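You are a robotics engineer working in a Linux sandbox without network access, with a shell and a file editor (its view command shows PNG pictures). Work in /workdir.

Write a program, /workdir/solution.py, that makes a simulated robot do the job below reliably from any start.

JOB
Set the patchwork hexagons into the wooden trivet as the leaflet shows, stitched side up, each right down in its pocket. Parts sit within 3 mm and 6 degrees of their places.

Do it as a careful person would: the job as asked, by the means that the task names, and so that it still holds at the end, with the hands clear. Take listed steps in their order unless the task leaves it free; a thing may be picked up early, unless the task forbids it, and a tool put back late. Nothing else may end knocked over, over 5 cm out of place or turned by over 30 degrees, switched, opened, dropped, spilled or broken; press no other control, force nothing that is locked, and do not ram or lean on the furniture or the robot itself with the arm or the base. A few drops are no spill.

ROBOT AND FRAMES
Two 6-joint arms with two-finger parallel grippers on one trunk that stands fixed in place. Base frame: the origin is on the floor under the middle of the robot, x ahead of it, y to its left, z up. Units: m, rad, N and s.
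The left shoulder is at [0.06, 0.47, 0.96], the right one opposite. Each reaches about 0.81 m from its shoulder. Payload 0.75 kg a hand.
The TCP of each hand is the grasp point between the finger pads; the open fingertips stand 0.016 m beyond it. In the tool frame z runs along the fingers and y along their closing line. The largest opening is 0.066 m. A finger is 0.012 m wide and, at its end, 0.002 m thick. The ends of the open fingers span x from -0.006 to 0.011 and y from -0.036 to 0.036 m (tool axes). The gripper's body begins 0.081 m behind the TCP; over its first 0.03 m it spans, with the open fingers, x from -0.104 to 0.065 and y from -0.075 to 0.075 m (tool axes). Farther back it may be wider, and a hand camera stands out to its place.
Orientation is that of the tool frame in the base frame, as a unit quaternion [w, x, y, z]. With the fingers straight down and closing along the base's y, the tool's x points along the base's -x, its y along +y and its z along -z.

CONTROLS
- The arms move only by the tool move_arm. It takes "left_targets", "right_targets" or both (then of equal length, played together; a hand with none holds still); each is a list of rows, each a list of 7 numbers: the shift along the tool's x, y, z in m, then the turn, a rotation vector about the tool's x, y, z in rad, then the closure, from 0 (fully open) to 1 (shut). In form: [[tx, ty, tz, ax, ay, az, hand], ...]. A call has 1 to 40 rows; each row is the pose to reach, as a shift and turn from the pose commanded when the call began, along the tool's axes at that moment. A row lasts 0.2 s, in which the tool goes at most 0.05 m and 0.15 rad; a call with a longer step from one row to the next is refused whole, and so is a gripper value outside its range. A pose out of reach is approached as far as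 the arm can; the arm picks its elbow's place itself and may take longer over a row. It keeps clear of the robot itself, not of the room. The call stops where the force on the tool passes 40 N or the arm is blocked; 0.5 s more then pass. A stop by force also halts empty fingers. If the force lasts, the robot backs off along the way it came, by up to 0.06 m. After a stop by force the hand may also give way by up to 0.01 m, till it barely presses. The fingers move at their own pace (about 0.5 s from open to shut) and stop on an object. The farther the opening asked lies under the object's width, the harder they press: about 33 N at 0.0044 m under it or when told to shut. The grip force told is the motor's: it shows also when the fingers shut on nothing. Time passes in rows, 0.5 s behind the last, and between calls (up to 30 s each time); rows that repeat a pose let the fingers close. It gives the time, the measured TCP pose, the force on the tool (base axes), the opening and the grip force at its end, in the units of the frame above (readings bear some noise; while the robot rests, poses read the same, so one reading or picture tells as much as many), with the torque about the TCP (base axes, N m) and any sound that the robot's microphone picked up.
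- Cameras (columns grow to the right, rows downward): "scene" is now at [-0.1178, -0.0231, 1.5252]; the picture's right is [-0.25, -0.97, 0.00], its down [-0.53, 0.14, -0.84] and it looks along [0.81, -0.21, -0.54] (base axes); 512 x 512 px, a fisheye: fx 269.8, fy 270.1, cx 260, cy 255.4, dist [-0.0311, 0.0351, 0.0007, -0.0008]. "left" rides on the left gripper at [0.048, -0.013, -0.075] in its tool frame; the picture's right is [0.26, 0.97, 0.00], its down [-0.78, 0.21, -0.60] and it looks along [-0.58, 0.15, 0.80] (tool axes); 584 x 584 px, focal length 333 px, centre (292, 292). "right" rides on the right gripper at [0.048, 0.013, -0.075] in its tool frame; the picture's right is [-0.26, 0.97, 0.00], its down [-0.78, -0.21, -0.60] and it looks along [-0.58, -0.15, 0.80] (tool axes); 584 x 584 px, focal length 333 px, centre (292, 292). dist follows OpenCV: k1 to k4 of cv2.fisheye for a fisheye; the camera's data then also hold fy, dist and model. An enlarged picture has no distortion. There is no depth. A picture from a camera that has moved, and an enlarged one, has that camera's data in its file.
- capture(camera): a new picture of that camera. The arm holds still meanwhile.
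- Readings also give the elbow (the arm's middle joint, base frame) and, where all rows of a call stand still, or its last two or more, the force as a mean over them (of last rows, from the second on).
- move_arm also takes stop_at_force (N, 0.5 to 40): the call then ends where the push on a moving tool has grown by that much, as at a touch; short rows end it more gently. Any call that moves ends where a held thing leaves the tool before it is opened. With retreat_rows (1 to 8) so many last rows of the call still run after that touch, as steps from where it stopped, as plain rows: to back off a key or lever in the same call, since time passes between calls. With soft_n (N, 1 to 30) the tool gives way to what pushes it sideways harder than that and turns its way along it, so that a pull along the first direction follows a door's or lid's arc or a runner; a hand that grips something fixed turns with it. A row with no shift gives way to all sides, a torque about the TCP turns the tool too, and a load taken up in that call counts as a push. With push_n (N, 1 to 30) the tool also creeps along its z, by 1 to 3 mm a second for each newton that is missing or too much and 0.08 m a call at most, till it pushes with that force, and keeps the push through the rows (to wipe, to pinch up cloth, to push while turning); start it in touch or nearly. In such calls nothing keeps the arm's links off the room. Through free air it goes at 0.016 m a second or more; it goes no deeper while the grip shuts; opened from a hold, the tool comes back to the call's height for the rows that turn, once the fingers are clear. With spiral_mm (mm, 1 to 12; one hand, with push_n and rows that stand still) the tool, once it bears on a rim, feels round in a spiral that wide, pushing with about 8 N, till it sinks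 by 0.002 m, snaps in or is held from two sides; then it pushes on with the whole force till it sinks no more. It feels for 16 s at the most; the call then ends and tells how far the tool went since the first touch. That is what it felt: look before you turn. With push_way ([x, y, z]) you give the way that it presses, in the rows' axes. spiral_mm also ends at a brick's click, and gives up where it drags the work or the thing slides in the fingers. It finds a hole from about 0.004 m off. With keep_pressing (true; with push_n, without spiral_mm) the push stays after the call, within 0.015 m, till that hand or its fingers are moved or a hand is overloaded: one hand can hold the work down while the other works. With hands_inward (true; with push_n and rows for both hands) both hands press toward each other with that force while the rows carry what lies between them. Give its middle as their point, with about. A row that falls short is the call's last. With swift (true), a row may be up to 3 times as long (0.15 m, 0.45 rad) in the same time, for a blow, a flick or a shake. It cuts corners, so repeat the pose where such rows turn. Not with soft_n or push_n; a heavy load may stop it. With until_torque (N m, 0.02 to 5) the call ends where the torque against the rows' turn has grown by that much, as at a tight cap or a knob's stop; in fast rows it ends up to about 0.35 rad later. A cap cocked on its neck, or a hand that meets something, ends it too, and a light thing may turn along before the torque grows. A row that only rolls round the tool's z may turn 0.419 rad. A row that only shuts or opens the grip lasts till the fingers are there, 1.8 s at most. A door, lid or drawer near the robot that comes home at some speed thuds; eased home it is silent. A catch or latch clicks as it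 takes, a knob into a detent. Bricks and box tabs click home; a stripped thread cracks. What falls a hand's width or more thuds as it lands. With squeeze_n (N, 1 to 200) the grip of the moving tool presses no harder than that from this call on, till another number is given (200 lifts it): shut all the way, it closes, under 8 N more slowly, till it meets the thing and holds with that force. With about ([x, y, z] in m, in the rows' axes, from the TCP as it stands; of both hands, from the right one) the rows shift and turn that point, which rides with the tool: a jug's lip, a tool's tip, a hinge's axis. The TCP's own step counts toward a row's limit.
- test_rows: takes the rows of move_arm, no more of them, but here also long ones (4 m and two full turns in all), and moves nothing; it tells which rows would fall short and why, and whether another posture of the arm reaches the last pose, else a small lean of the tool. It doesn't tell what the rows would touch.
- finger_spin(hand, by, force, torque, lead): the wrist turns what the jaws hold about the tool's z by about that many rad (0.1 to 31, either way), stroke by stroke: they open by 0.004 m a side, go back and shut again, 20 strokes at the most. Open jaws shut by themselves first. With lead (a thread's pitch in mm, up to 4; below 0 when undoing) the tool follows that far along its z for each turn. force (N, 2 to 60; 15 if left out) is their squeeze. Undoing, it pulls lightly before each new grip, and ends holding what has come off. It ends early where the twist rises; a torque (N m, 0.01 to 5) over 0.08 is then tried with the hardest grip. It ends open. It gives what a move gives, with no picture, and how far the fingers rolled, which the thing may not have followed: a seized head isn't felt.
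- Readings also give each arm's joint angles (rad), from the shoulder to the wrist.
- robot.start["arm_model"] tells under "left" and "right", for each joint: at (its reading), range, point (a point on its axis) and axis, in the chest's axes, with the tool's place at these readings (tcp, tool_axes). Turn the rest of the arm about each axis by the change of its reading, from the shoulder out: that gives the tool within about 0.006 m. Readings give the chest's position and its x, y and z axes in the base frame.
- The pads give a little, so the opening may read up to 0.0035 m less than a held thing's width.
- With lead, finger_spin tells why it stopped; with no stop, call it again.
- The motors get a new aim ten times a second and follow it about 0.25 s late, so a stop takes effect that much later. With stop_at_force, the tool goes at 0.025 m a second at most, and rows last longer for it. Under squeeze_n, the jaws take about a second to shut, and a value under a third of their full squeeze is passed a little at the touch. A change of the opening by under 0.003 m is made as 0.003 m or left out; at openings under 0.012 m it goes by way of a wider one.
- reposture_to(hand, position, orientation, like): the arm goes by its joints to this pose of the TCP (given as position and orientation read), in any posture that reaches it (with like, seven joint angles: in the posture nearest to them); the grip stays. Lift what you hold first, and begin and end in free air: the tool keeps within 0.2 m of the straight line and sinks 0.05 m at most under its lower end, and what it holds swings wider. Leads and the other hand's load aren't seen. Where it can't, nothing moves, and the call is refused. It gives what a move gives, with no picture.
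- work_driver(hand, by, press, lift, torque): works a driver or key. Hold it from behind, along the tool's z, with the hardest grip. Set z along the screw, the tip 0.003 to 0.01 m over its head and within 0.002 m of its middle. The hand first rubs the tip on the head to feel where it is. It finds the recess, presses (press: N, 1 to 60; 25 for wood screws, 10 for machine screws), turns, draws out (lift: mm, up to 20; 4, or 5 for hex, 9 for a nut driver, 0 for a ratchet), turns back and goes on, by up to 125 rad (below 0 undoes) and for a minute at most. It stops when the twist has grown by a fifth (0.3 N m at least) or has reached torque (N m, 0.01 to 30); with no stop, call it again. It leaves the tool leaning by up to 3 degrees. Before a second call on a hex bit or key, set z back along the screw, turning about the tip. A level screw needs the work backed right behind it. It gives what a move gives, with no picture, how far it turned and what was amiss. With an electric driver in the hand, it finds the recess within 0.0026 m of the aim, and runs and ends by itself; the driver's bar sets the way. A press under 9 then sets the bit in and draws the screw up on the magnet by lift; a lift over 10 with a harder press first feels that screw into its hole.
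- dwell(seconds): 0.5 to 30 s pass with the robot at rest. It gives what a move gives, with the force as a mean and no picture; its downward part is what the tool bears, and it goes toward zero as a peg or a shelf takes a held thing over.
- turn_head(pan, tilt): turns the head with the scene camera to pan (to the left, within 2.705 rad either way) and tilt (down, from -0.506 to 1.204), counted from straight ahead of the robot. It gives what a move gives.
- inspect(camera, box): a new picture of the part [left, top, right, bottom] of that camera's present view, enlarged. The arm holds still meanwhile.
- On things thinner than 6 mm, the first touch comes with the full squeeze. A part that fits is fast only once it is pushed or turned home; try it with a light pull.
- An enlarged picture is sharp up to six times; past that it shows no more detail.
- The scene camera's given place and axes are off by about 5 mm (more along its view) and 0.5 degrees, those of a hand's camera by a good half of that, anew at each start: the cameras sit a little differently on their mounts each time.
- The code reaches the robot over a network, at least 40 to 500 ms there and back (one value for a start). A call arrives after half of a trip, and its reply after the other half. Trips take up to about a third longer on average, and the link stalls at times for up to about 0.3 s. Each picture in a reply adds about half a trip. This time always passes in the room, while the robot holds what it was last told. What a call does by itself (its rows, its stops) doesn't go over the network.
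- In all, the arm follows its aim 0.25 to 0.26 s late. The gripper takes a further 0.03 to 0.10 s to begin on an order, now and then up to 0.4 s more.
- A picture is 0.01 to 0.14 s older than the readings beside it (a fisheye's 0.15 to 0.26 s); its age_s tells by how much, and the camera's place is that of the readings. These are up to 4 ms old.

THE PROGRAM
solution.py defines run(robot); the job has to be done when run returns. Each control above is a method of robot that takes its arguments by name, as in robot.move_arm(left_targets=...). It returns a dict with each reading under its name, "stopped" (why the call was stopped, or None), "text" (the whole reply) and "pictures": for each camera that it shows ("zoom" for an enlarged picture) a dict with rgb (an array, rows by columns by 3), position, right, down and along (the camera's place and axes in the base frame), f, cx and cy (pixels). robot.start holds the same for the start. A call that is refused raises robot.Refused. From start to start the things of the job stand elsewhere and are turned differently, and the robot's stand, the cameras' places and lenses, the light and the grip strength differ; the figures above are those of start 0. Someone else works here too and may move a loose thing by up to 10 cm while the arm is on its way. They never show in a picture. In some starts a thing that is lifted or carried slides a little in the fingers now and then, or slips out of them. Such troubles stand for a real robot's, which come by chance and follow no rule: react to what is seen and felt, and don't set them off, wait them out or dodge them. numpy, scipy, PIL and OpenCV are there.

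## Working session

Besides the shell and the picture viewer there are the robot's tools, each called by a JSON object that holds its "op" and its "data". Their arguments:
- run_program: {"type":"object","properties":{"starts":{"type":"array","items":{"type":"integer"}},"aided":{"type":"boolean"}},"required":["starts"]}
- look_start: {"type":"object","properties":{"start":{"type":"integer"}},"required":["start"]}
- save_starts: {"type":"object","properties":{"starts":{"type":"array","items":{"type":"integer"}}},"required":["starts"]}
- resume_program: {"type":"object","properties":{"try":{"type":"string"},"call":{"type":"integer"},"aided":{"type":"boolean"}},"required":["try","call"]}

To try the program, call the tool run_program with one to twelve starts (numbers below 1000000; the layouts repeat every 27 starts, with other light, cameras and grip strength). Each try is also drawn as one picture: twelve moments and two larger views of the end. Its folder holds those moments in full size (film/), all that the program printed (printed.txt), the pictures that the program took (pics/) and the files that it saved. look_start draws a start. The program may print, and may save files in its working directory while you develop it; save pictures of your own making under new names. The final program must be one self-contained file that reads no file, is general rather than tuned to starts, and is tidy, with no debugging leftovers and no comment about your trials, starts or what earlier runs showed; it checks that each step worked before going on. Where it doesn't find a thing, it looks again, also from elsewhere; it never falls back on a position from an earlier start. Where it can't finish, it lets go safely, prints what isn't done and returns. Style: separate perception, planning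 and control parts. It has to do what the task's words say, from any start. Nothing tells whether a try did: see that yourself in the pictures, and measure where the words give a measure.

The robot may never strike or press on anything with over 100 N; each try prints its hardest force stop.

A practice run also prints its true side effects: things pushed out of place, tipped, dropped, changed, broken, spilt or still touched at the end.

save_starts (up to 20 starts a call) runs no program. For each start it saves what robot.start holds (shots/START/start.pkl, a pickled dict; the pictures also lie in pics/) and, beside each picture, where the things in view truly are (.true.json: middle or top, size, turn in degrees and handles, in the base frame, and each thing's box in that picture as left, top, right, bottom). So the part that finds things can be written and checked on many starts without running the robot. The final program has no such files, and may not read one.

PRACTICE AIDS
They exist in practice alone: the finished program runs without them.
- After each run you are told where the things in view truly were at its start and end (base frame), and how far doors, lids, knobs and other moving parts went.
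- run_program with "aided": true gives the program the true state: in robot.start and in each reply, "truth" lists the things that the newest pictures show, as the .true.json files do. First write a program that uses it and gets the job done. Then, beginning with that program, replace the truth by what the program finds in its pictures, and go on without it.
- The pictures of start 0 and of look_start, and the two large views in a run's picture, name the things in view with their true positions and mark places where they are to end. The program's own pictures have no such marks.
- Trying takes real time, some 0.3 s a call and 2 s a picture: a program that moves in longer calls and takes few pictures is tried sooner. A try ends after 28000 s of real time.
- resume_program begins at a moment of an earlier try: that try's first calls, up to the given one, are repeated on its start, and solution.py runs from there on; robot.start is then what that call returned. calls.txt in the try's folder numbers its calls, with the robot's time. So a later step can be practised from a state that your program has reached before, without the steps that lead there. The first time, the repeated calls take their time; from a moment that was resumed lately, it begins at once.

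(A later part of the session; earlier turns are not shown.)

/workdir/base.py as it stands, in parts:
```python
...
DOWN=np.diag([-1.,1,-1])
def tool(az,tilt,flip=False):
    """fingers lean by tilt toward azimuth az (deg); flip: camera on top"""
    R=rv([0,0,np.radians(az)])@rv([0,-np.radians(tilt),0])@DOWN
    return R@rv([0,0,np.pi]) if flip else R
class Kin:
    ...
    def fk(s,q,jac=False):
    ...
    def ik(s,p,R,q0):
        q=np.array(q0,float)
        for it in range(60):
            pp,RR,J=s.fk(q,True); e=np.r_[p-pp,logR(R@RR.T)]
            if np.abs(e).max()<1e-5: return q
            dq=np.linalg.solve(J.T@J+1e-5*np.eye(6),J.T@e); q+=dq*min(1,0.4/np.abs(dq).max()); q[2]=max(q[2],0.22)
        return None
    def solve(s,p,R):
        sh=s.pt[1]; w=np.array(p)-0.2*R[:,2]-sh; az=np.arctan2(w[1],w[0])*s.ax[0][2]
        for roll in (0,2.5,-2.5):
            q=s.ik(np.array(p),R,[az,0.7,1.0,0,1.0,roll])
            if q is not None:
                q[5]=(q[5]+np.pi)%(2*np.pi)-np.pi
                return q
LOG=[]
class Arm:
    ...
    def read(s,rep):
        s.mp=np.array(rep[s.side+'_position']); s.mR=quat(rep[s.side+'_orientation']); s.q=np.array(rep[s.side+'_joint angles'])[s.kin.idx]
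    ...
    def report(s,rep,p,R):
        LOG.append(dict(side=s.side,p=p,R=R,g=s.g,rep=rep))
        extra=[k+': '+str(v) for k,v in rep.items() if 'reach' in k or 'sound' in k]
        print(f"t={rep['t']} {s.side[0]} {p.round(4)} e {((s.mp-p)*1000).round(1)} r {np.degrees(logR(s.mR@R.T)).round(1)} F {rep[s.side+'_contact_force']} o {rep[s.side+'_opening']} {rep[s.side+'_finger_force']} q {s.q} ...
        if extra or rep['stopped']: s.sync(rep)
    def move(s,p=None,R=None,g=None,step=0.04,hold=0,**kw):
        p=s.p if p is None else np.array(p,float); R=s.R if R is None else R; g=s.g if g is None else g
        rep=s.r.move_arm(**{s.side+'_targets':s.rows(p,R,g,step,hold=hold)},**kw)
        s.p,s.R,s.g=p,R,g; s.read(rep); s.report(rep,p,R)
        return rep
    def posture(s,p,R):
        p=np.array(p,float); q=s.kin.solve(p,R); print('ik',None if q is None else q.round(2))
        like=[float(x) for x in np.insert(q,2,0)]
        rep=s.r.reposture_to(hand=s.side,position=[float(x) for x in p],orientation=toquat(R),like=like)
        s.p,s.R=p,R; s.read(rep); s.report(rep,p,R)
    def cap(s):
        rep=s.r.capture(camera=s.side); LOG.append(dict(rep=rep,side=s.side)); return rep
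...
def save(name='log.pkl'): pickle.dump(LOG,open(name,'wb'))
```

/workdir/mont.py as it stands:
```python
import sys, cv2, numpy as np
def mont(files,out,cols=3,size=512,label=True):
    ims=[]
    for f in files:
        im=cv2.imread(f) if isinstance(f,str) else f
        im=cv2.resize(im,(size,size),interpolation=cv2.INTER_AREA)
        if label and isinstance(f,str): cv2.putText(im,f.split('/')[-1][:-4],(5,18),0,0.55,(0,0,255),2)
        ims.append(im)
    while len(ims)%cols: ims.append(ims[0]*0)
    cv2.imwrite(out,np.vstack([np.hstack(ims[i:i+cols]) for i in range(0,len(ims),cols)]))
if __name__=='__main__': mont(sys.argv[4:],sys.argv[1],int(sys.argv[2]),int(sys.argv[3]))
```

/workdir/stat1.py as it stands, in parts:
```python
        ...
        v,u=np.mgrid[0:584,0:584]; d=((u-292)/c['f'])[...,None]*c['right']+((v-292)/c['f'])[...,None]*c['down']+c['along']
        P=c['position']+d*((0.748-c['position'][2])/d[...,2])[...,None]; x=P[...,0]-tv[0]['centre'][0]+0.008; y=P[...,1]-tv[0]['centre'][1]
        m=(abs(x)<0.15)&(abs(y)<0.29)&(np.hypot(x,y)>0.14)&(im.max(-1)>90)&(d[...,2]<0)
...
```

View /workdir/my/a.png

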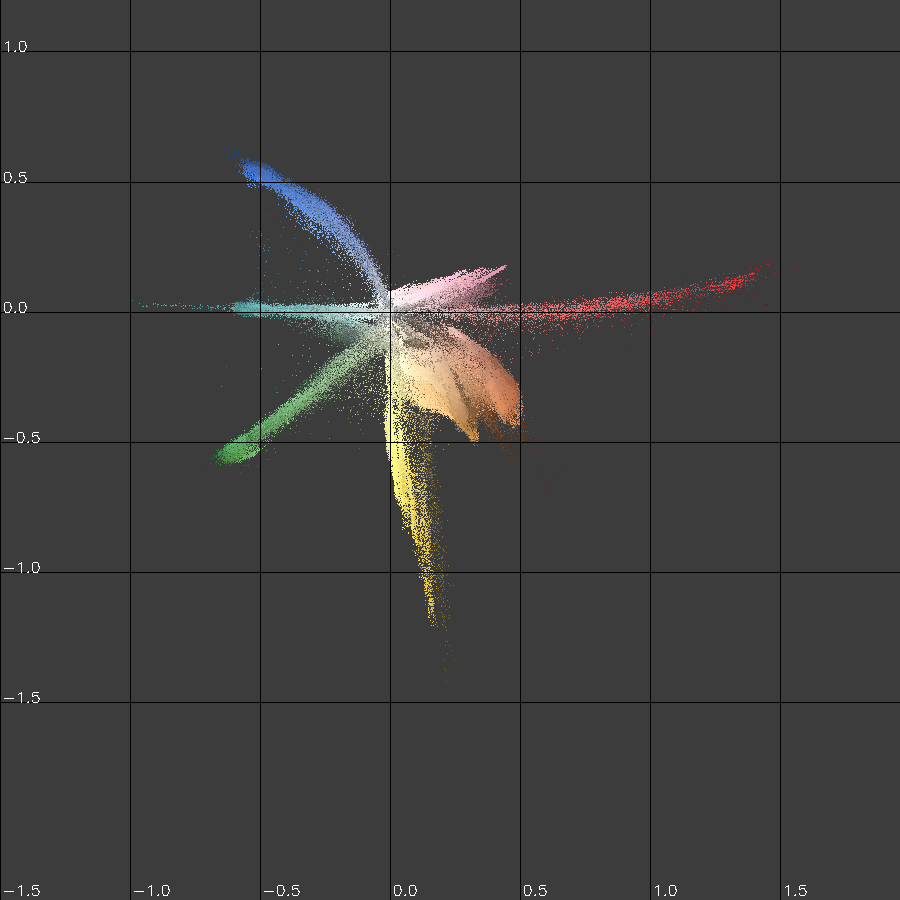

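```bash
mkdir -p /workdir/src; cd /workdir; cat > src/a_geometry.py <<'EOF'
"""Set the patchwork hexagons into the wooden trivet, in the leaflet's order.

The head camera surveys the table. Each hexagon is then taken and set with a leaning hand whose camera
looks down on it; models of the hexagons and the trivet are fitted to its pictures to steer the hand.
"""
import itertools

import cv2
import numpy as np
from scipy.spatial.transform import Rotation

# ======================================================================================================
# What is known of the things and of the hand (m, rad)
# ======================================================================================================

TABLE_Z, BOARD_Z, TRIVET_Z = 0.740, 0.748, 0.765      # heights of the three tops
TRIVET_RADIUS = 0.125
PITCH, POCKET_WIDTH, POCKET_DEPTH = 0.0502, 0.0472, 0.007
PIECE_WIDTH, PIECE_HEIGHT, PIECE_BEVEL, STITCH_RING = 0.046, 0.0165, 0.0015, 0.019

# The leaflet's steps: a colour and its pockets (pitches toward the handle, columns to the left).
LEAFLET = [("yellow", [(0.5, 0), (-0.5, 0)]),
           ("red", [(0, 1), (0, -1)]),
           ("pink", [(1.5, 0), (-1.5, 0)]),
           ("blue", [(1, 1), (1, -1), (-1, 1), (-1, -1)]),
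           ("green", [(0.5, 2), (0.5, -2), (-0.5, 2), (-0.5, -2)])]
COLOUR_OF = {pocket: colour for colour, pockets in LEAFLET for pocket in pockets}
COLOURS = [colour for colour, _ in LEAFLET]

FULL_OPENING = 0.066
SIXTH = np.pi / 3
UP = np.array([0.0, 0.0, 1.0])
FLATS = np.array([[np.cos(k * SIXTH), np.sin(k * SIXTH), 0.0] for k in range(6)])


# ======================================================================================================
# Geometry. A pose is a 4 x 4 matrix. A hexagon's frame lies in the middle of its top, x across two flats.
# ======================================================================================================

def turn(vector):
    return cv2.Rodrigues(np.asarray(vector, float))[0]


def turn_vector(rotation):
    return Rotation.from_matrix(rotation).as_rotvec()


def pose(position=(0, 0, 0), rotation=np.eye(3)):
    matrix = np.eye(4)
    matrix[:3, :3], matrix[:3, 3] = rotation, position
    return matrix


def level_pose(x, y, z, yaw):
    return pose([x, y, z], turn(UP * yaw))


def inverse(frame):
    return pose(-frame[:3, :3].T @ frame[:3, 3], frame[:3, :3].T)


def carry(frame, points):
    return np.asarray(points, float) @ frame[:3, :3].T + frame[:3, 3]


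def nudged(frame, step):
    """The frame shifted by step[:3] and turned about its own origin by step[3:], in the outer axes."""
    return pose(frame[:3, 3] + step[:3], turn(step[3:]) @ frame[:3, :3])


def difference(frame, other):
    """The step that nudges other onto frame."""
    return np.r_[frame[:3, 3] - other[:3, 3], turn_vector(frame[:3, :3] @ other[:3, :3].T)]


def raised(frame, height):
    return pose(frame[:3, 3] + UP * height, frame[:3, :3])


def yaw_of(frame):
    return np.arctan2(frame[1, 0] - frame[0, 1], frame[0, 0] + frame[1, 1])


def tilt_of(frame):
    return np.arccos(np.clip(frame[2, 2], -1, 1))


def distance(frame, other):
    """Distance of two frames as seen from above."""
    return np.linalg.norm(frame[:2, 3] - other[:2, 3])


def spun(frame, sixths):
    return frame @ level_pose(0, 0, 0, sixths * SIXTH)


def spun_like(frame, other):
    """Of a hexagon's six equal frames, the one nearest to other."""
    return spun(frame, round(yaw_of(inverse(frame) @ other) / SIXTH))


def unit(vectors):
    return vectors / np.maximum(np.linalg.norm(vectors, axis=-1, keepdims=True), 1e-12)


def ramp(values, low, high):
    return np.clip((values - low) / (high - low), 0, 1)


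def hexagon(width, z=0.0):
    return (FLATS + np.roll(FLATS, -1, axis=0)) * width / 3 + UP * z


def pocket_middle(pocket):
    return np.array([pocket[0] * PITCH, pocket[1] * PITCH * np.sin(SIXTH), 0.0])


def seat(trivet, pocket):
    """Pose of a hexagon that sits right down in this pocket."""
    return trivet @ pose(pocket_middle(pocket) + UP * (PIECE_HEIGHT - POCKET_DEPTH))


PIECE_CORNERS = np.vstack([hexagon(PIECE_WIDTH - 2 * PIECE_BEVEL), hexagon(PIECE_WIDTH, -PIECE_BEVEL),
                           hexagon(PIECE_WIDTH, -PIECE_HEIGHT)])
EOF
cat > src/b_vision.py <<'EOF'


# ======================================================================================================
# Perception: pictures, and models fitted to their edges
# ======================================================================================================

def chroma(rgb):
    """log(red / green) and log(blue / green): the same in light and in shade."""
    logs = np.log(rgb + 4.0)
    return logs[..., 0] - logs[..., 1], logs[..., 2] - logs[..., 1]


LIKENESS = {
    "yellow": lambda a, b: ramp(-b - 1.6 * np.abs(a), 0.2, 0.45),
    "red": lambda a, b: ramp(a, 0.4, 0.7) * ramp(b + 0.15 * a, -0.12, 0.04),
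    "pink": lambda a, b: ramp(b - 0.14 * a, -0.005, 0.03) * ramp(a + 0.4 * b, 0.035, 0.09) * ramp(a, 0.75, 0.55),
    "blue": lambda a, b: ramp(b, 0.12, 0.3) * ramp(-a, 0.03, 0.15),
    "green": lambda a, b: ramp(np.minimum(-a, -b), 0.1, 0.3),
    "wood": lambda a, b: ramp(a, 0.1, 0.25) * ramp(-b, 0.04, 0.14),
    "floor": lambda a, b: ramp(-b - a, -0.1, 0.06) * ramp(-b, 0.04, 0.12) * ramp(b + 1.6 * np.abs(a), -0.4, -0.25)
                          * ramp(a, -0.06, 0.0),
    "board": lambda a, b: ramp(np.hypot(a, b), 0.12, 0.06),
}


class Picture:
    """A pinhole picture, white-balanced by the given gains, with its camera's pose."""

    def __init__(self, data, gains=(1, 1, 1)):
        axes = Rotation.from_matrix(np.c_[data["right"], data["down"], data["along"]]).as_matrix()
        self.pose = pose(data["position"], axes)
        self.f, self.centre = data["f"], np.array([data["cx"], data["cy"]]) - 0.5
        self.raw = np.asarray(data["rgb"], np.float32)
        self.balance(gains)

    def balance(self, gains):
        self.rgb = cv2.GaussianBlur(self.raw, (0, 0), 0.7) * np.float32(gains)
        self.maps = {}

    @property
    def eye(self):
        return self.pose[:3, 3]

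    def project(self, points):
        local = (points - self.eye) @ self.pose[:3, :3]
        return self.centre + self.f * local[..., :2] / np.maximum(local[..., 2:], 1e-3)

    def contains(self, pixels, margin=3):
        return ((pixels > margin) & (pixels < np.array(self.raw.shape[1::-1]) - 1 - margin)).all(-1)

    def pixels_per_metre(self, point):
        return self.f / max((point - self.eye) @ self.pose[:3, 2], 0.02)

    def likeness(self, kind):
        """For each pixel, from 0 to 1, how much it looks like that material."""
        if kind not in self.maps:
            brightness = self.rgb.max(-1)
            if kind == "finger":
                self.maps[kind] = ramp(brightness, 125, 70) * ramp(brightness - self.rgb.min(-1), 40, 20)
            else:
                self.maps[kind] = LIKENESS[kind](*chroma(self.rgb)) * ramp(brightness, 25, 55)
        return self.maps[kind]

    @staticmethod
    def sample(image, pixels):
        return cv2.remap(image, pixels.astype(np.float32), None, cv2.INTER_LINEAR)


def peak(scores, values):
    """Per row, the index of the best score, refined by the parabola through the values there."""
    best, rows = scores[:, 1:-1].argmax(1) + 1, np.arange(len(scores))
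    before, here, after = values[rows, best - 1], values[rows, best], values[rows, best + 1]
    shift = 0.5 * (before - after) / np.minimum(before - 2 * here + after, -1e-6)
    return best + np.clip(shift, -1, 1), scores[rows, best]


def find_marks(picture, points, tangents, outward, kind, reach):
    """Search across a model's lines, up to reach pixels away, for the border of a material or for stitches.

    Returns for each point the line's normal in the picture, the pixel found and its clarity from 0 to 1.
    """
    pixels = picture.project(points)
    along = unit(picture.project(points + 1e-4 * tangents) - pixels)
    normals = along[:, ::-1] * [1, -1]
    normals *= np.where(((picture.project(points + 1e-4 * outward) - pixels) * normals).sum(1) < 0, -1, 1)[:, None]
    steps = np.arange(-2 * np.ceil(reach) - 6, 2 * np.ceil(reach) + 7) / 2
    line = pixels[:, None] + steps[:, None] * normals[:, None]
    lines = [line + side * along[:, None] for side in (-1.2, 0, 1.2)]
    colour = sum(picture.sample(picture.rgb, each) for each in lines) / 3
    light = colour.mean(-1)[:, 5:-5] + 40
    if kind == "stitch":
        white = colour.min(-1)
        values = white[:, 5:-5] - (white[:, :-10] + white[:, 10:]) / 2
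        scores = (white[:, 5:-5] - np.maximum(white[:, :-10], white[:, 10:])) / light / 0.06
    else:
        values = np.linalg.norm(colour[:, 6:-4] - colour[:, 4:-6], axis=-1)
        share = sum(picture.sample(picture.likeness(kind), each) for each in lines) / 3
        scores = np.sqrt(values / light / 0.08) * (share[:, :-10] - share[:, 10:])
    steps = steps[5:-5]
    crest = np.ones_like(values, bool)
    crest[:, 1:-1] = (values[:, 1:-1] >= values[:, :-2]) & (values[:, 1:-1] >= values[:, 2:])
    index, clarity = peak(np.maximum(scores, 0) * crest * np.exp(-0.5 * (steps / reach) ** 2), values)
    return normals, pixels + (steps[0] + index / 2)[:, None] * normals, ramp(clarity, 0.15, 0.8)


def behind_pieces(points, eye, pieces, margin=0.0005):
    """Which points are hidden from the eye by one of the hexagons at these poses."""
    hidden = np.zeros(len(points), bool)
    faces = np.vstack([FLATS, UP, -UP])
    limits = np.r_[np.full(6, PIECE_WIDTH / 2 + margin), margin, PIECE_HEIGHT]
    for piece in pieces:
        back = inverse(piece)
        start = carry(back, points) @ faces.T - limits
        slope = faces @ carry(back, eye) - limits - start
        crossing = -start / np.where(np.abs(slope) < 1e-9, 1e-9, slope)
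        enter = np.where(slope < 0, crossing, 0).max(1)
        hidden |= enter < np.where(slope >= 0, crossing, 1).min(1)
    return hidden


def piece_lines(picture, piece, colour, stitches=True):
    """Points on a hexagon's outline and stitches: a list of (points, tangents, outward, kind)."""
    corners = carry(piece, PIECE_CORNERS)
    hull = corners[cv2.convexHull(picture.project(corners).astype(np.float32), returnPoints=False)[:, 0]]
    points, tangents = [], []
    for start, end in zip(hull, np.roll(hull, -1, axis=0)):
        count = int(np.linalg.norm(end - start) / 0.003)
        points += [start + (end - start) * (k + 1) / (count + 1) for k in range(count)]
        tangents += [end - start] * count
    points = np.array(points)
    lines = [(points, unit(np.array(tangents)), unit(points - corners.mean(0)), colour)]
    if stitches:
        outward = np.repeat(FLATS, 4, axis=0)
        tangents = np.cross(UP, outward)
        dashes = outward * STITCH_RING + tangents * np.tile([-1.5, -0.5, 0.5, 1.5], 6)[:, None] * STITCH_RING * 0.289
        lines.append((carry(piece, dashes), tangents @ piece[:3, :3].T, outward @ piece[:3, :3].T, "stitch"))
    return lines


def trivet_lines(picture, trivet, filled):
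    """Points on the borders of the empty pockets' floors and on the trivet's outline."""
    eye = carry(inverse(trivet), picture.eye)
    lines = []
    empty = [pocket for pocket in COLOUR_OF if pocket not in filled]
    if empty:
        outward = np.tile(np.repeat(FLATS, 4, axis=0), (len(empty), 1))
        tangents = np.cross(UP, outward)
        points = (np.repeat([pocket_middle(pocket) for pocket in empty], 24, axis=0) + outward * POCKET_WIDTH / 2
                  + tangents * np.tile([-0.008, -0.003, 0.003, 0.008], 6 * len(empty))[:, None])
        points[((eye - points) * outward).sum(1) < 0, 2] = -POCKET_DEPTH
        lines.append((points, tangents, outward, "floor"))
    angles = np.radians(np.arange(15, 346, 2.0))
    outward = np.c_[np.cos(angles), np.sin(angles), 0 * angles]
    points = outward * TRIVET_RADIUS
    points[((eye - points) * outward).sum(1) > 0, 2] = BOARD_Z - TRIVET_Z
    lines.append((points, np.cross(UP, outward), outward, "wood"))
    axes = trivet[:3, :3].T
    return [(carry(trivet, points), tangents @ axes, outward @ axes, kind) for points, tangents, outward, kind in lines]


def shown(picture, lines, hidden=None):
    """The lines without their points outside the picture or, by the function hidden, out of sight."""
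    kept = []
    for points, tangents, outward, kind in lines:
        keep = picture.contains(picture.project(points))
        if hidden is not None:
            keep &= ~hidden(points)
        if keep.any():
            kept.append((points[keep], tangents[keep], outward[keep], kind))
    return kept


class Fit:
    """A pose, the share of the model's visible points that the picture confirms, and their number."""

    def __init__(self, frame, quality=0.0, count=0, stitched=0.0):
        self.pose, self.quality, self.count, self.stitched = frame, quality, count, stitched


def fit_model(picture, lines_at, guess, spread, reach, prior=None):
    """Move a model from the guess till its lines lie on those of the picture.

    lines_at(pose) gives the visible lines, spread how far the pose may lie from the prior (three shifts and
    three turns, in the prior's axes), and reach how far away lines are sought at first (m).
    """
    prior = guess if prior is None else prior
    to_prior = np.kron(np.eye(2), prior[:3, :3].T) / np.array(spread)[:, None]
    stiffness = to_prior.T @ to_prior
    frame, scale = guess, picture.pixels_per_metre(guess[:3, 3])
    reach, reaches = max(reach * scale, 2.0), []
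    while reach > 2.0:
        reaches.append(reach)
        reach *= 0.72
    for reach in reaches + [2.0, 2.0]:
        lines = [line for line in lines_at(frame) if line[3] != "stitch" or reach < max(0.003 * scale, 2.1)]
        if not lines:
            return Fit(frame)
        points = np.vstack([line[0] for line in lines])
        normals, found, clarity = map(np.concatenate, zip(*(find_marks(picture, *line, reach) for line in lines)))
        own = carry(inverse(frame), points)
        for _ in range(3):
            points = carry(frame, own)
            misses = ((found - picture.project(points)) * normals).sum(1)
            local = (points - picture.eye) @ picture.pose[:3, :3]
            pull = np.c_[normals, -(normals * local[:, :2]).sum(1) / local[:, 2]] * picture.f / local[:, 2:]
            pull = pull @ picture.pose[:3, :3].T
            jacobian = np.c_[pull, np.cross(points - frame[:3, 3], pull)]
            noise = 0.3 * reach
            weights = clarity / (1 + (misses / noise) ** 2) / (1.5 * noise) ** 2
            frame = nudged(frame, np.linalg.solve(jacobian.T @ (jacobian * weights[:, None]) + stiffness,
                                                  jacobian.T @ (weights * misses) + stiffness @ difference(prior, frame)))
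    agree = clarity * np.exp(-0.5 * (misses / 0.9) ** 2)
    stitch = np.concatenate([np.full(len(line[0]), line[3] == "stitch") for line in lines])
    outline = agree[~stitch]
    return Fit(frame, outline.sum() / max(len(outline), 1), len(outline), agree[stitch].sum() / max(stitch.sum(), 1))
EOF
cat > dev.py <<'EOF'
import glob, json, pickle, sys, time
for _f in sorted(glob.glob('/workdir/src/[a-y]_*.py')): exec(compile(open(_f).read(),_f,'exec'))
np.set_printoptions(suppress=True,linewidth=200,precision=4)
def load(run,name):
    c=json.load(open(f'/workdir/runs/{run}/pics/{name}.json')); c={k:np.array(v) if isinstance(v,list) else v for k,v in c.items()}
    c['rgb']=cv2.imread(f'/workdir/runs/{run}/pics/{name}.png')[:,:,::-1].copy(); return c
def start(i): return pickle.load(open(f'/workdir/shots/{i}/start.pkl','rb'))
def truth(i):
    th={}
    for c in ['scene','left','right']:
        for t in json.load(open(f'/workdir/shots/{i}/pics/000_{c}.true.json'))['things']: th[(t['name'],tuple(t['centre']))]=t
    return list(th.values())
def draw(pic,lines,k=1,im=None,col=(0,255,0)):
    if im is None: im=cv2.resize(pic.raw[:,:,::-1].astype(np.uint8),None,fx=k,fy=k,interpolation=cv2.INTER_CUBIC)
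    for l in lines:
        for u in pic.project(l[0]): cv2.circle(im,tuple((((u+0.5)*k-0.5)*16).round().astype(int)),14,col if l[3]!='stitch' else (255,0,255),-1,cv2.LINE_AA,4)
    return im
def tool_of(rep,side):
    q=rep[side+'_orientation']; return pose(rep[side+'_position'],Rotation.from_quat(np.roll(q,-1)).as_matrix())
def show6(d): return f"[{d[0]*1e3:5.1f} {d[1]*1e3:5.1f} {d[2]*1e3:5.1f} |{np.degrees(d[3]):5.1f} {np.degrees(d[4]):5.1f} {np.degrees(d[5]):5.1f}]"
EOF
cat > t1.py <<'EOF'
from dev import *
g=np.array([1.03,1,0.955])
tiles=[]
for name,objs in [('030_left',[('yellow',0.604,0.237,118),('blue',0.429,0.251,179),('pink',0.52,0.237,103)]),('034_left',[('blue',0.429,0.251,179),('pink',0.52,0.237,103)]),('039_left',[('green',0.562,0.322,138),('blue',0.429,0.251,179),('pink',0.52,0.237,103)]),('023_left',[('green',0.604,-0.137,98)])]:
    pic=Picture(load('004_start0',name),g)
    T0=level_pose(0.557,0.05,0.765,0)
    t=time.time(); F=fit_model(pic,lambda T:shown(pic,trivet_lines(pic,T,{})),T0,[.02]*3+[.1]*3,0.012)
    print(name,'trivet',show6(difference(F.pose,T0)),round(F.quality,2),F.count,round(time.time()-t,3))
    C=F.pose@inverse(T0)
    for col,x,y,yaw in objs:
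        P0=C@level_pose(x,y,0.748+PIECE_HEIGHT,np.radians(yaw+30))
        for st in (False,True):
            F2=fit_model(pic,lambda T:shown(pic,piece_lines(pic,T,col,st)),P0,[.02]*3+[.2]*3,0.006)
            print('   ',col,st,show6(difference(F2.pose,P0)),round(F2.quality,2),F2.count,round(F2.stitched,2))
        gx,gy=np.meshgrid(np.linspace(-.03,.03,300),np.linspace(-.03,.03,300)); P=carry(F2.pose,np.stack([gx,gy,0*gx],-1))
        im=pic.sample(pic.raw,pic.project(P))[:,:,::-1].astype(np.uint8).copy()
        for u in carry(inverse(F2.pose),piece_lines(pic,F2.pose,col)[1][0]): cv2.circle(im,tuple(((u[:2]+.03)/.06*299).round().astype(int)),1,(0,0,0),-1)
        cv2.polylines(im,[((hexagon(PIECE_WIDTH)[:,:2]+.03)/.06*299).round().astype(np.int32)],True,(0,0,0))
        tiles.append(im)
cv2.imwrite('my/a.png',np.vstack([np.hstack(tiles[:4]),np.hstack(tiles[5:9])]))
EOF
export OMP_NUM_THREADS=1; timeout 100 python3 t1.py
```

```text
030_left trivet [  1.9   1.0  -0.7 | -0.2   0.2  -0.7] 0.56 172 0.072
    yellow False [  0.5   0.7   0.3 |  0.4  -0.2   0.3] 0.88 52 0.0
    yellow True [  0.8   0.9  -0.1 | -0.0   0.4   0.2] 0.83 52 0.81
    blue False [ -1.9   0.4  -0.0 |  0.7  -1.1   0.4] 0.81 55 0.0
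    blue True [ -2.1   0.9  -0.7 | -0.4  -0.4   0.6] 0.79 55 0.89
    pink False [ -0.7   0.4   0.8 |  0.2  -2.5  -0.1] 0.4 48 0.0
    pink True [ -0.6   0.9  -0.1 | -2.5  -0.0   0.5] 0.39 56 0.46
034_left trivet [  2.5  -0.1  -3.1 |  0.4   0.3  -0.8] 0.93 48 0.049
    blue False [ -1.4   1.1   0.1 | -1.1  -0.6   0.7] 0.86 48 0.0
    blue True [ -1.3   1.1  -0.5 | -1.3  -0.2   0.8] 0.84 48 0.77
    pink False [  0.7   0.9  -1.0 |  2.2   0.3   1.5] 0.64 46 0.0
    pink True [  0.6   1.0  -1.0 |  1.4   0.3   1.1] 0.65 46 0.4
039_left trivet [  0.2  -1.1  -1.0 | -0.0   0.1  -0.7] 0.81 198 0.053
    green False [  1.1   1.3  -0.5 | -0.9   2.2  -0.2] 0.76 56 0.0
    green True [  1.7   1.6  -2.2 | -0.4   0.8  -0.3] 0.75 56 0.75
    blue False [ -0.4   0.7   1.1 | -0.3   2.0   0.5] 0.84 57 0.0
    blue True [ -0.5   0.6  -2.8 | -2.0  -6.5   0.6] 0.77 57 0.96
    pink False [  0.3   0.5  -2.1 | -0.9  -2.6   0.0] 0.57 57 0.0
    pink True [  0.7   0.3  -2.3 |  0.2  -0.8  -0.4] 0.53 58 0.15
023_left trivet [  2.3   0.7  -1.3 | -0.2   0.5  -1.1] 0.7 502 0.076
    green False [  0.3  -1.6   0.2 |  0.9   0.7  -1.0] 0.89 57 0.0
    green True [  0.5  -2.5  -0.8 |  0.2   0.7  -1.1] 0.88 56 0.75
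```

View /workdir/my/a.png

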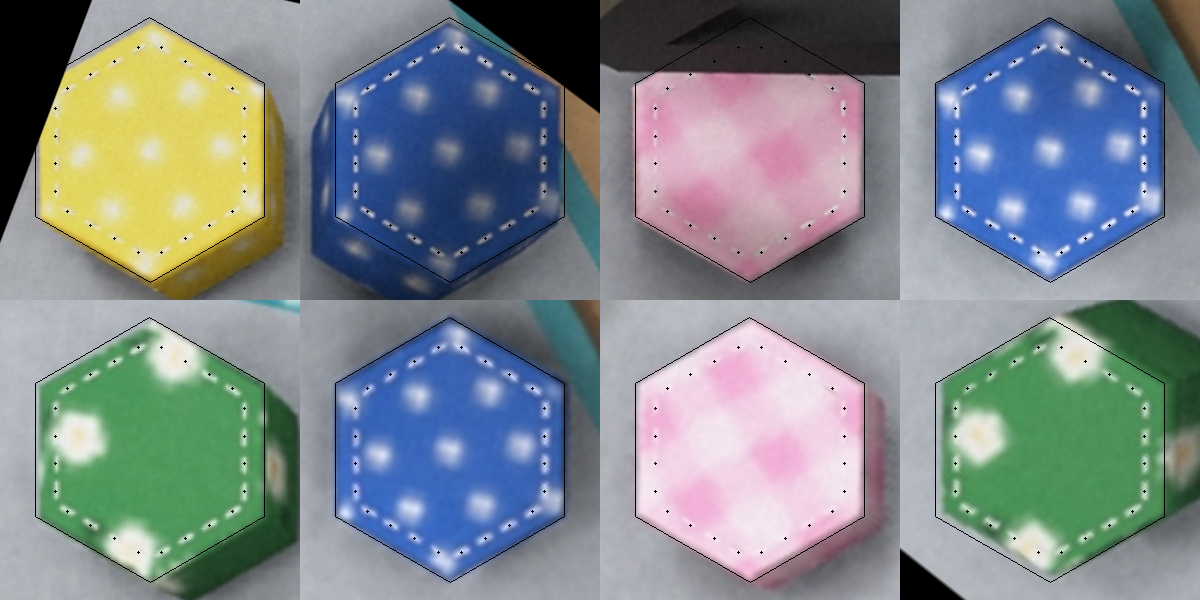

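```bash
cd /workdir; cat > t2.py <<'EOF'
from dev import *
def inhand(c,rep,side):
    pic=Picture(c); pic.pose=inverse(tool_of(rep,side))@pic.pose; return pic
pics=[]
for i in range(27):
    s=start(i)
    for side in ('left','right'): pics.append((inhand(s['pictures'][side],s,side),s[side+'_opening'],side,i))
print(pics[0][0].pose,pics[1][0].pose,[p[0].f for p in pics[:12]])
print(np.std([p[0].pose for p in pics[::2]],0))
Lg=pickle.load(open('runs/004_start0/log.pkl','rb'))
e=[k for k,e in enumerate(Lg) if e.get('g')==0.3][0]
extra=(inhand(Lg[e+1]['rep']['pictures']['left'],Lg[e]['rep'],'left'),0.0459,'left',0)
# back-project onto inner face planes
tiles=[]
for pic,o,side,i in (pics[0],extra):
    for sg in (-1,1):
        gx,gz=np.meshgrid(np.linspace(-.03,.05,400),np.linspace(.025,-.075,500)); P=np.stack([gx,0*gx+sg*o/2,gz],-1)
        im=np.clip(pic.sample(pic.raw,pic.project(P))[:,:,::-1]*2,0,255).astype(np.uint8).copy()
        for k in range(-3,6): cv2.line(im,((k+3)*50,0),((k+3)*50,500),(0,255,0) if k else (0,0,255))
        for k in range(-7,3): cv2.line(im,(0,125-k*50),(400,125-k*50),(0,255,0) if k else (0,0,255))
        tiles.append(im)
cv2.imwrite('my/a.png',np.hstack(tiles))
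EOF
export OMP_NUM_THREADS=1; timeout 100 python3 t2.py
```

```text
[[ 0.2558 -0.7753 -0.5774  0.0495]
 [ 0.9667  0.2059  0.1518 -0.0131]
 [ 0.0012 -0.597   0.8022 -0.075 ]
 [ 0.      0.      0.      1.    ]] [[-0.2586 -0.7745 -0.5773  0.0481]
 [ 0.966  -0.2072 -0.1547  0.0141]
 [ 0.0003 -0.5977  0.8017 -0.0742]
 [ 0.      0.      0.      1.    ]] [333.2, 333.2, 333.2, 333.2, 333.2, 333.2, 333.2, 333.2, 333.2, 333.2, 333.2, 333.2]
[[0.0009 0.0006 0.0008 0.0009]
 [0.0002 0.0011 0.001  0.0009]
 [0.0012 0.0008 0.0006 0.0002]
 [0.     0.     0.     0.    ]]
```

View /workdir/my/a.png

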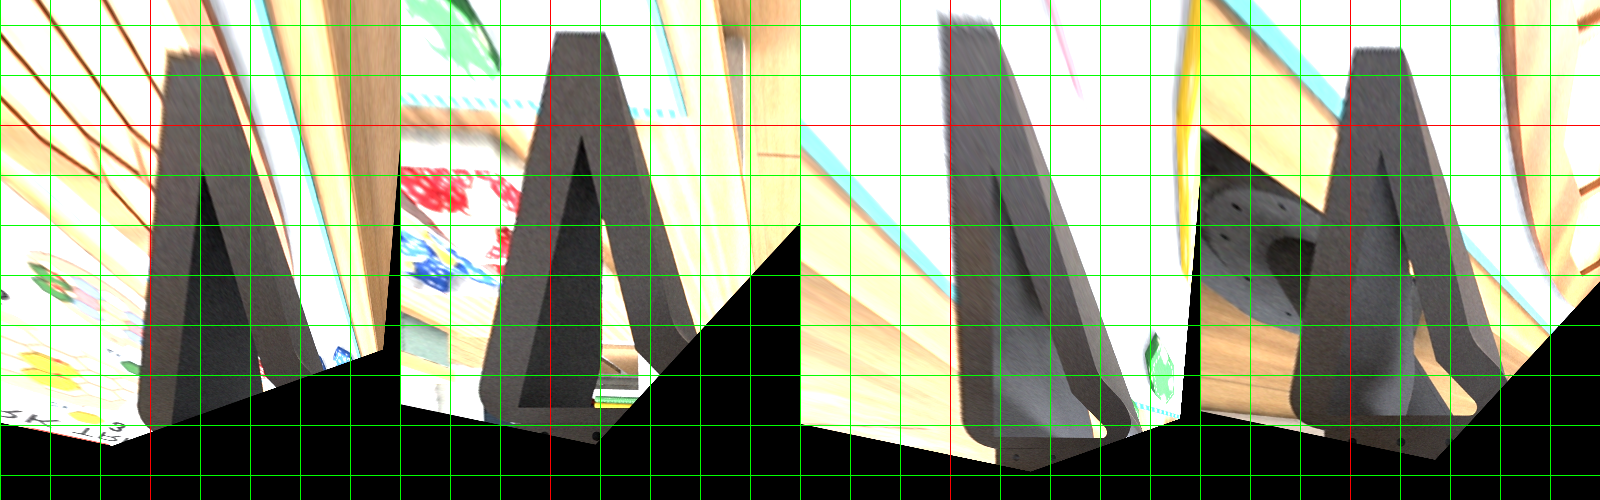

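```bash
cd /workdir; sed -i 's/^        print(f"t={rep/        if VERB: print(f"t={rep/; s/^LOG=\[\]/LOG=[]; VERB=False/' base.py; cat base.py > solution.py; cat >> solution.py <<'EOF'
def run(robot):
    L=Arm(robot,'left'); R=Arm(robot,'right')
    tv=[t for t in robot.start['truth'] if t['name']=='trivet base'][0]['centre']
    for A,B,sg in ((L,R,1),(R,L,-1)):
        B.posture([0.30,-0.55*sg,1.0],DOWN)
        A.posture([0.47,tv[1]+0.03*sg,0.89],tool(-30*sg,35,True))
        for g in (0,0.2,0.3,0.5,0.7,0):
            A.move(g=g,hold=3); A.cap()
    # side view of the right hand with the left camera
    R.move([0.43,-0.02,0.90],tool(30,35,True))
    for p,az in (([0.33,0.12,0.9],-100),([0.42,0.16,0.9],-130)):
        L.posture(p,tool(az,50)); L.cap()
    save()
EOF
```

```text
(no output)
```

{"op": "run_program", "data": {"starts": [7], "aided": true}}

```text
start 7: the program ran to its end; ended at 40 s after 33 calls; force stops 0; side effects: none; picture: runs/007_start7/film.png
truly, at the start (base frame, m): trivet base middle [0.52, 0.05, 0.756], turned -90.0 degrees; yellow hexagon middle [0.554, 0.237, 0.756], turned 118.0 degrees; yellow hexagon middle [0.637, 0.237, 0.756], turned 105.0 degrees; red hexagon middle [0.512, -0.222, 0.756], turned 123.0 degrees; red hexagon middle [0.637, -0.137, 0.756], turned 124.0 degrees; pink hexagon middle [0.595, -0.222, 0.756], turned 91.0 degrees; pink hexagon middle [0.47, 0.237, 0.756], turned 103.0 degrees; blue hexagon middle [0.603, 0.334, 0.756], turned 54.0 degrees; blue hexagon middle [0.337, -0.098, 0.755], turned -80.0 degrees; blue hexagon middle [0.371, 0.224, 0.756], turned 139.0 degrees; blue hexagon middle [0.47, -0.137, 0.756], turned 100.0 degrees; green hexagon middle [0.508, 0.377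, 0.755], turned -77.0 degrees; green hexagon middle [0.408, -0.239, 0.756], turned 154.0 degrees; green hexagon middle [0.429, 0.322, 0.756], turned 127.0 degrees; green hexagon middle [0.554, -0.137, 0.756], turned 98.0 degrees; trivet parts board middle [0.512, 0.05, 0.744], turned -90.0 degrees
truly, at the end (base frame, m): trivet base middle [0.52, 0.05, 0.756], turned -90.0 degrees; yellow hexagon middle [0.554, 0.237, 0.756], turned 118.0 degrees; yellow hexagon middle [0.637, 0.237, 0.756], turned 105.0 degrees; red hexagon middle [0.512, -0.222, 0.756], turned 123.0 degrees; red hexagon middle [0.637, -0.137, 0.756], turned 124.0 degrees; pink hexagon middle [0.47, 0.237, 0.756], turned 103.0 degrees; blue hexagon middle [0.337, -0.098, 0.755], turned -80.0 degrees; blue hexagon middle [0.371, 0.224, 0.756], turned 139.0 degrees; blue hexagon middle [0.47, -0.137, 0.756], turned 100.0 degrees; green hexagon middle [0.508, 0.377, 0.755], turned -77.0 degrees; green hexagon middle [0.408, -0.239, 0.756], turned 154.0 degrees; green hexagon middle [0.429, 0.322, 0.756], turned 127.0 degrees; green hexagon middle [0.554, -0.137, 0.756], turned 98.0 degrees; trivet parts board middle [0.512, 0.05, 0.744], turned -90.0 degrees; patchwork trivet leaflet middle [0.831, -0.054, 0.873], turned -90.0 degrees; red napkin middle [0.645, 0.474, 0.762], its own corners [[0.556, 0.559, 0.759], [0.555, 0.394, 0.744], [0.724, 0.393, 0.771], [0.72, 0.559, 0.779]], 42% lying open
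ik [-0.32 -0.33  2.11 -0.    1.36 -0.32]
ik [ 0.82  0.48  1.59 -0.35  0.5  -2.59]
ik [-0.32 -0.33  2.11 -0.    1.36 -0.32]
ik [ 0.95  0.74  1.13 -0.36  0.74 -2.52]
ik [ 0.59  0.27  2.05  1.22  0.84 -2.03]
ik [ 0.4   0.65  1.38  0.82  1.48 -2.11]
```

```bash
cd /workdir; cat > t3.py <<'EOF'
from dev import *
from scipy.optimize import least_squares
def inhand(c,T):
    pic=Picture(c); pic.pose=inverse(T)@pic.pose; return pic
groups=[]
Lg=pickle.load(open('runs/007_start7/log.pkl','rb')); G={'left':[],'right':[]}
for a,b in zip(Lg,Lg[1:]):
    if 'p' not in b and a['rep'][a['side']+'_opening']>0.015: G[b['side']].append((inhand(b['rep']['pictures'][b['side']],tool_of(a['rep'],a['side'])),a['rep'][a['side']+'_opening']))
side=[p for p,o in G['left'][6:]]; G['left']=G['left'][:6]
print([o for p,o in G['left']],[o for p,o in G['right']]); print(np.array([p.pose[:3,3] for p,o in G['left']])*1000)
groups=list(G.values())
for i in range(27):
    s=start(i)
    for sd in ('left','right'): groups.append([(inhand(s['pictures'][sd],tool_of(s,sd)),s[sd+'_opening'])])
def lines(g,o):
    xa,xb,z,y0,t,k1,k2,k3,k4=g; P=[];T=[];O=[]
    for sg in (-1,1):
        m=np.array([1,sg,1.]); A=np.array([xa,o/2+y0,z]); B=np.array([xb,o/2+y0,z])
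        for lam in np.linspace(0.004,0.04,10):
            d=np.array([k1,k2,-1]); P.append((A+[0,t,0]+lam*d)*m); T.append(d*m); O.append(np.array([0.5,1,0.5])*m)
            d=np.array([k3,k4,-1]); P.append((B+lam*d)*m); T.append(d*m); O.append(np.array([-1,-1,0])*m)
        for lam in np.linspace(0.2,0.8,5): P.append((A+lam*(B-A))*m); T.append([1,0,0]); O.append(np.array([0,-1,0.3])*m)
    return np.array(P),unit(np.array(T,float)),unit(np.array(O,float))
g=np.array([0.010,0.0,0.016,0.0,0.002,0.27,0.35,-0.15,0.05]); gs=np.array([.003,.003,.0003,.002,.001,.1,.1,.1,.1]); g0=g.copy()
X=np.zeros((len(groups),6)); xs=np.array([.002]*3+[.004]*3)
def prj(pic,x,P): return pic.project((P+x[:3])+np.cross(x[3:],P-pic.eye))
for reach in (25,20,15,10,7,5,3,2,2,2):
    n=9+X.size; H=np.diag(np.r_[1/gs**2,np.tile(1/xs**2,len(groups))]); b=H@np.r_[g0-g,-X.ravel()]; allr=[]
    for k,grp in enumerate(groups):
        for pic,o in grp:
            P,T,O=lines(g,o); Pm=P+X[k,:3]+np.cross(X[k,3:],P-pic.eye)
            N,F,C=find_marks(pic,Pm,T,O,'finger',reach); C=C*pic.contains(pic.project(Pm))
            f=lambda g,x:((F-prj(pic,x,lines(g,o)[0]))*N).sum(1)
            r=f(g,X[k]); J=np.array([(r-f(g+e*1e-6,X[k]))/1e-6 for e in np.eye(9)]+[(r-f(g,X[k]+e*1e-6))/1e-6 for e in np.eye(6)]).T
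            w=C/(1+(r/(0.3*reach))**2)/(0.3*reach)**2; ix=np.r_[np.arange(9),9+6*k+np.arange(6)]
            H[np.ix_(ix,ix)]+=J.T@(J*w[:,None]); b[ix]+=J.T@(w*r); allr.append(r[C>0.5])
    d=np.linalg.solve(H,b); g=g+d[:9]; X+=d[9:].reshape(-1,6)
print('g',g); print('mad',np.median(np.abs(np.concatenate(allr))),[np.median(np.abs(r)).round(2) for r in allr[:12]])
print('mount L mean',show6(X[2::2].mean(0)),'R',show6(X[3::2].mean(0)),'std',show6(X[2:].std(0)),show6(X[0]),show6(X[1]))
from mont import mont
fs=sorted(glob.glob('runs/007_start7/pics/*left.png')); mont(fs[-2:],'my/a.png',2,584)
EOF
export OMP_NUM_THREADS=1; timeout 300 python3 t3.py
```

```text
[0.066, 0.053, 0.046, 0.033, 0.02, 0.0655] [0.066, 0.053, 0.046, 0.033, 0.02, 0.0658]
[[ 48.4688 -13.6737 -74.8039]
 [ 48.7218 -13.9851 -74.7753]
 [ 48.6251 -14.294  -74.423 ]
 [ 48.5881 -14.3415 -74.438 ]
 [ 48.5466 -14.4284 -74.4651]
 [ 48.3024 -13.9932 -74.5394]]
g [ 0.0082 -0.0014  0.0162 -0.      0.003   0.2058  0.4225 -0.3563  0.098 ]
mad 0.08585008978844849 [np.float64(0.8), np.float64(0.51), np.float64(0.42), np.float64(0.11), np.float64(0.22), np.float64(0.26), np.float64(0.43), np.float64(0.4), np.float64(0.23), np.float64(0.16), np.float64(0.13), np.float64(0.07)]
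mount L mean [  0.0  -0.3  -0.5 | -0.0   0.0   0.0] R [ -0.0   0.4   0.5 | -0.1  -0.0   0.0] std [  2.9   2.4   3.0 |  0.1   0.1   0.1] [  2.2  -1.1   1.6 | -0.4   0.2  -0.1] [ -4.4   2.4   5.1 | -0.1  -0.2  -0.2]
```

View /workdir/my/a.png

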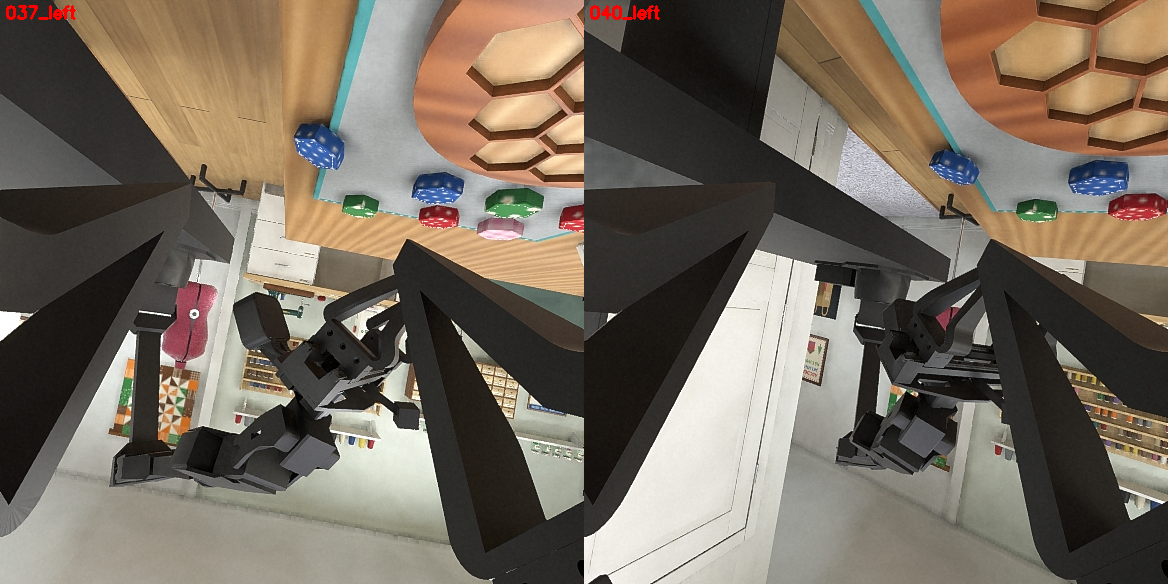

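```bash
cd /workdir; python3 - <<'EOF'
s=open('t3.py').read()
s=s.replace("groups=list(G.values())","groups=list(G.values())\nfor grp in groups:\n    for p,o in grp: p.pose=grp[0][0].pose")
s=s[:s.index("from mont")]+'''
for k in (0,1):
    for pic,o in groups[k]:
        P,T,O=lines(g,o); Pm=P+X[k,:3]+np.cross(X[k,3:],P-pic.eye); N,F,C=find_marks(pic,Pm,T,O,'finger',3)
        r=((F-pic.project(Pm))*N).sum(1); dy=np.zeros_like(P); dy[:25,1]=-1e-3; dy[25:,1]=1e-3; J=((pic.project(Pm+dy)-pic.project(Pm))*N).sum(1); w=C*pic.contains(pic.project(Pm))
        print(o,[round(float((J*w*r)[s].sum()/(J*w*J)[s].sum()),2) for s in (slice(0,25),slice(25,50))],end='; ')
    print()
rep=[e for e in Lg if 'p' in e][-2]['rep']; pic=Picture(Lg[-3]['rep']['pictures']['left']); TR=tool_of(rep,'right')
im=cv2.resize(np.clip(pic.raw[:,:,::-1]*1.6,0,255).astype(np.uint8),None,fx=3,fy=3,interpolation=cv2.INTER_CUBIC)
def box(c,h,R,col):
    V=np.array(list(itertools.product((-1,1),repeat=3)))*h@R.T+c; U=(pic.project(carry(TR,V))*3+1).astype(int)
    for i in range(8):
        for b in (1,2,4):
            if not i&b: cv2.line(im,tuple(U[i]),tuple(U[i|b]),col,1,cv2.LINE_AA)
box([-0.0825,0,-0.1046],[.021,.021,.0115],turn([0,np.radians(25),0]),(0,255,0))
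box([0.0034,0,0.016],[.005,.033,0],np.eye(3),(0,0,255))
box([0.048,0.013,-0.075],[.003,.003,.003],np.eye(3),(0,0,255))
box([0,0,-0.088],[.02,.075,.007],np.eye(3),(255,0,255))
cv2.imwrite('my/a.png',im[700:1450,600:1400])
'''
open('t3.py','w').write(s)
EOF
export OMP_NUM_THREADS=1; timeout 300 python3 t3.py | tail -5
```

```text
g [ 0.0083 -0.0013  0.0161 -0.0001  0.0026  0.2063  0.4202 -0.3549  0.0973]
mad 0.07252392172810765 [np.float64(0.08), np.float64(0.07), np.float64(0.06), np.float64(0.08), np.float64(0.1), np.float64(0.1), np.float64(0.06), np.float64(0.05), np.float64(0.06), np.float64(0.06), np.float64(0.17), np.float64(0.07)]
mount L mean [  0.0  -0.3  -0.5 | -0.0   0.0   0.1] R [  0.0   0.3   0.5 | -0.1  -0.0  -0.0] std [  2.8   2.4   3.0 |  0.1   0.1   0.1] [  2.3   0.1   1.1 |  0.1   0.2   0.1] [ -4.4   2.2   5.0 | -0.0  -0.2  -0.2]
0.066 [0.01, -0.0]; 0.053 [0.0, 0.02]; 0.046 [0.0, -0.03]; 0.033 [-0.01, -0.01]; 0.02 [0.0, 0.03]; 0.0655 [-0.01, -0.03]; 
0.066 [-0.01, -0.02]; 0.053 [0.0, -0.0]; 0.046 [-0.0, -0.0]; 0.033 [0.0, -0.0]; 0.02 [0.0, 0.01]; 0.0658 [0.0, 0.01]; 
```

View /workdir/my/a.png

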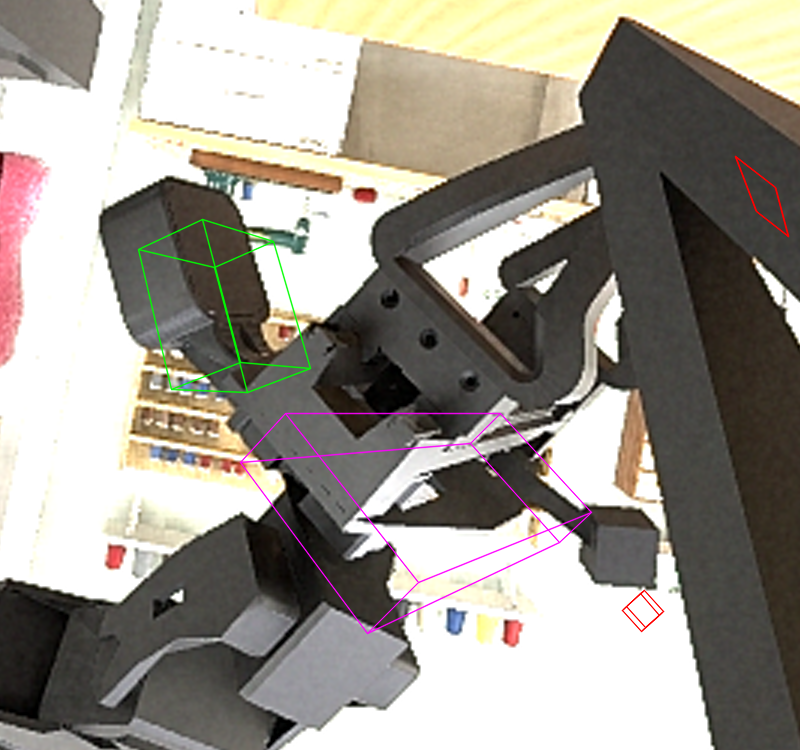

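```bash
cd /workdir; cat base.py > solution.py; cat >> solution.py <<'EOF'
def run(robot):
    L=Arm(robot,'left'); R=Arm(robot,'right')
    for A,B,sg in ((L,R,1),(R,L,-1)):
        B.posture([0.30,-0.55*sg,1.0],DOWN)
        for r,az,tilt in ((0.40,-40,10),(0.48,-30,20),(0.55,-35,25),(0.62,-45,30),(0.68,-45,35),(0.71,-45,42)):
            p=np.array([0.06+r*np.cos(np.radians(az)),sg*(0.47+r*np.sin(np.radians(az))),0.88])
            Rr=tool(sg*(az+18),tilt,True)
            A.posture(p,Rr); q0=A.kin.ik(p,Rr,A.q)
            for s in (1,-1):
                for k,st in ((1,0.04),(0,0.008)):
                    q=q0+s*k*np.array([0.03,-0.06,0.06,0.03,0.03,0.03]); A.move(*A.kin.fk(q),step=st)
                LOG[-1].update(qc=q0,s=s)
    save()
    print('\n'*3000)
EOF
sed -i "s/; print('ik',None if q is None else q.round(2))//" solution.py base.py
```

```text
(no output)
```

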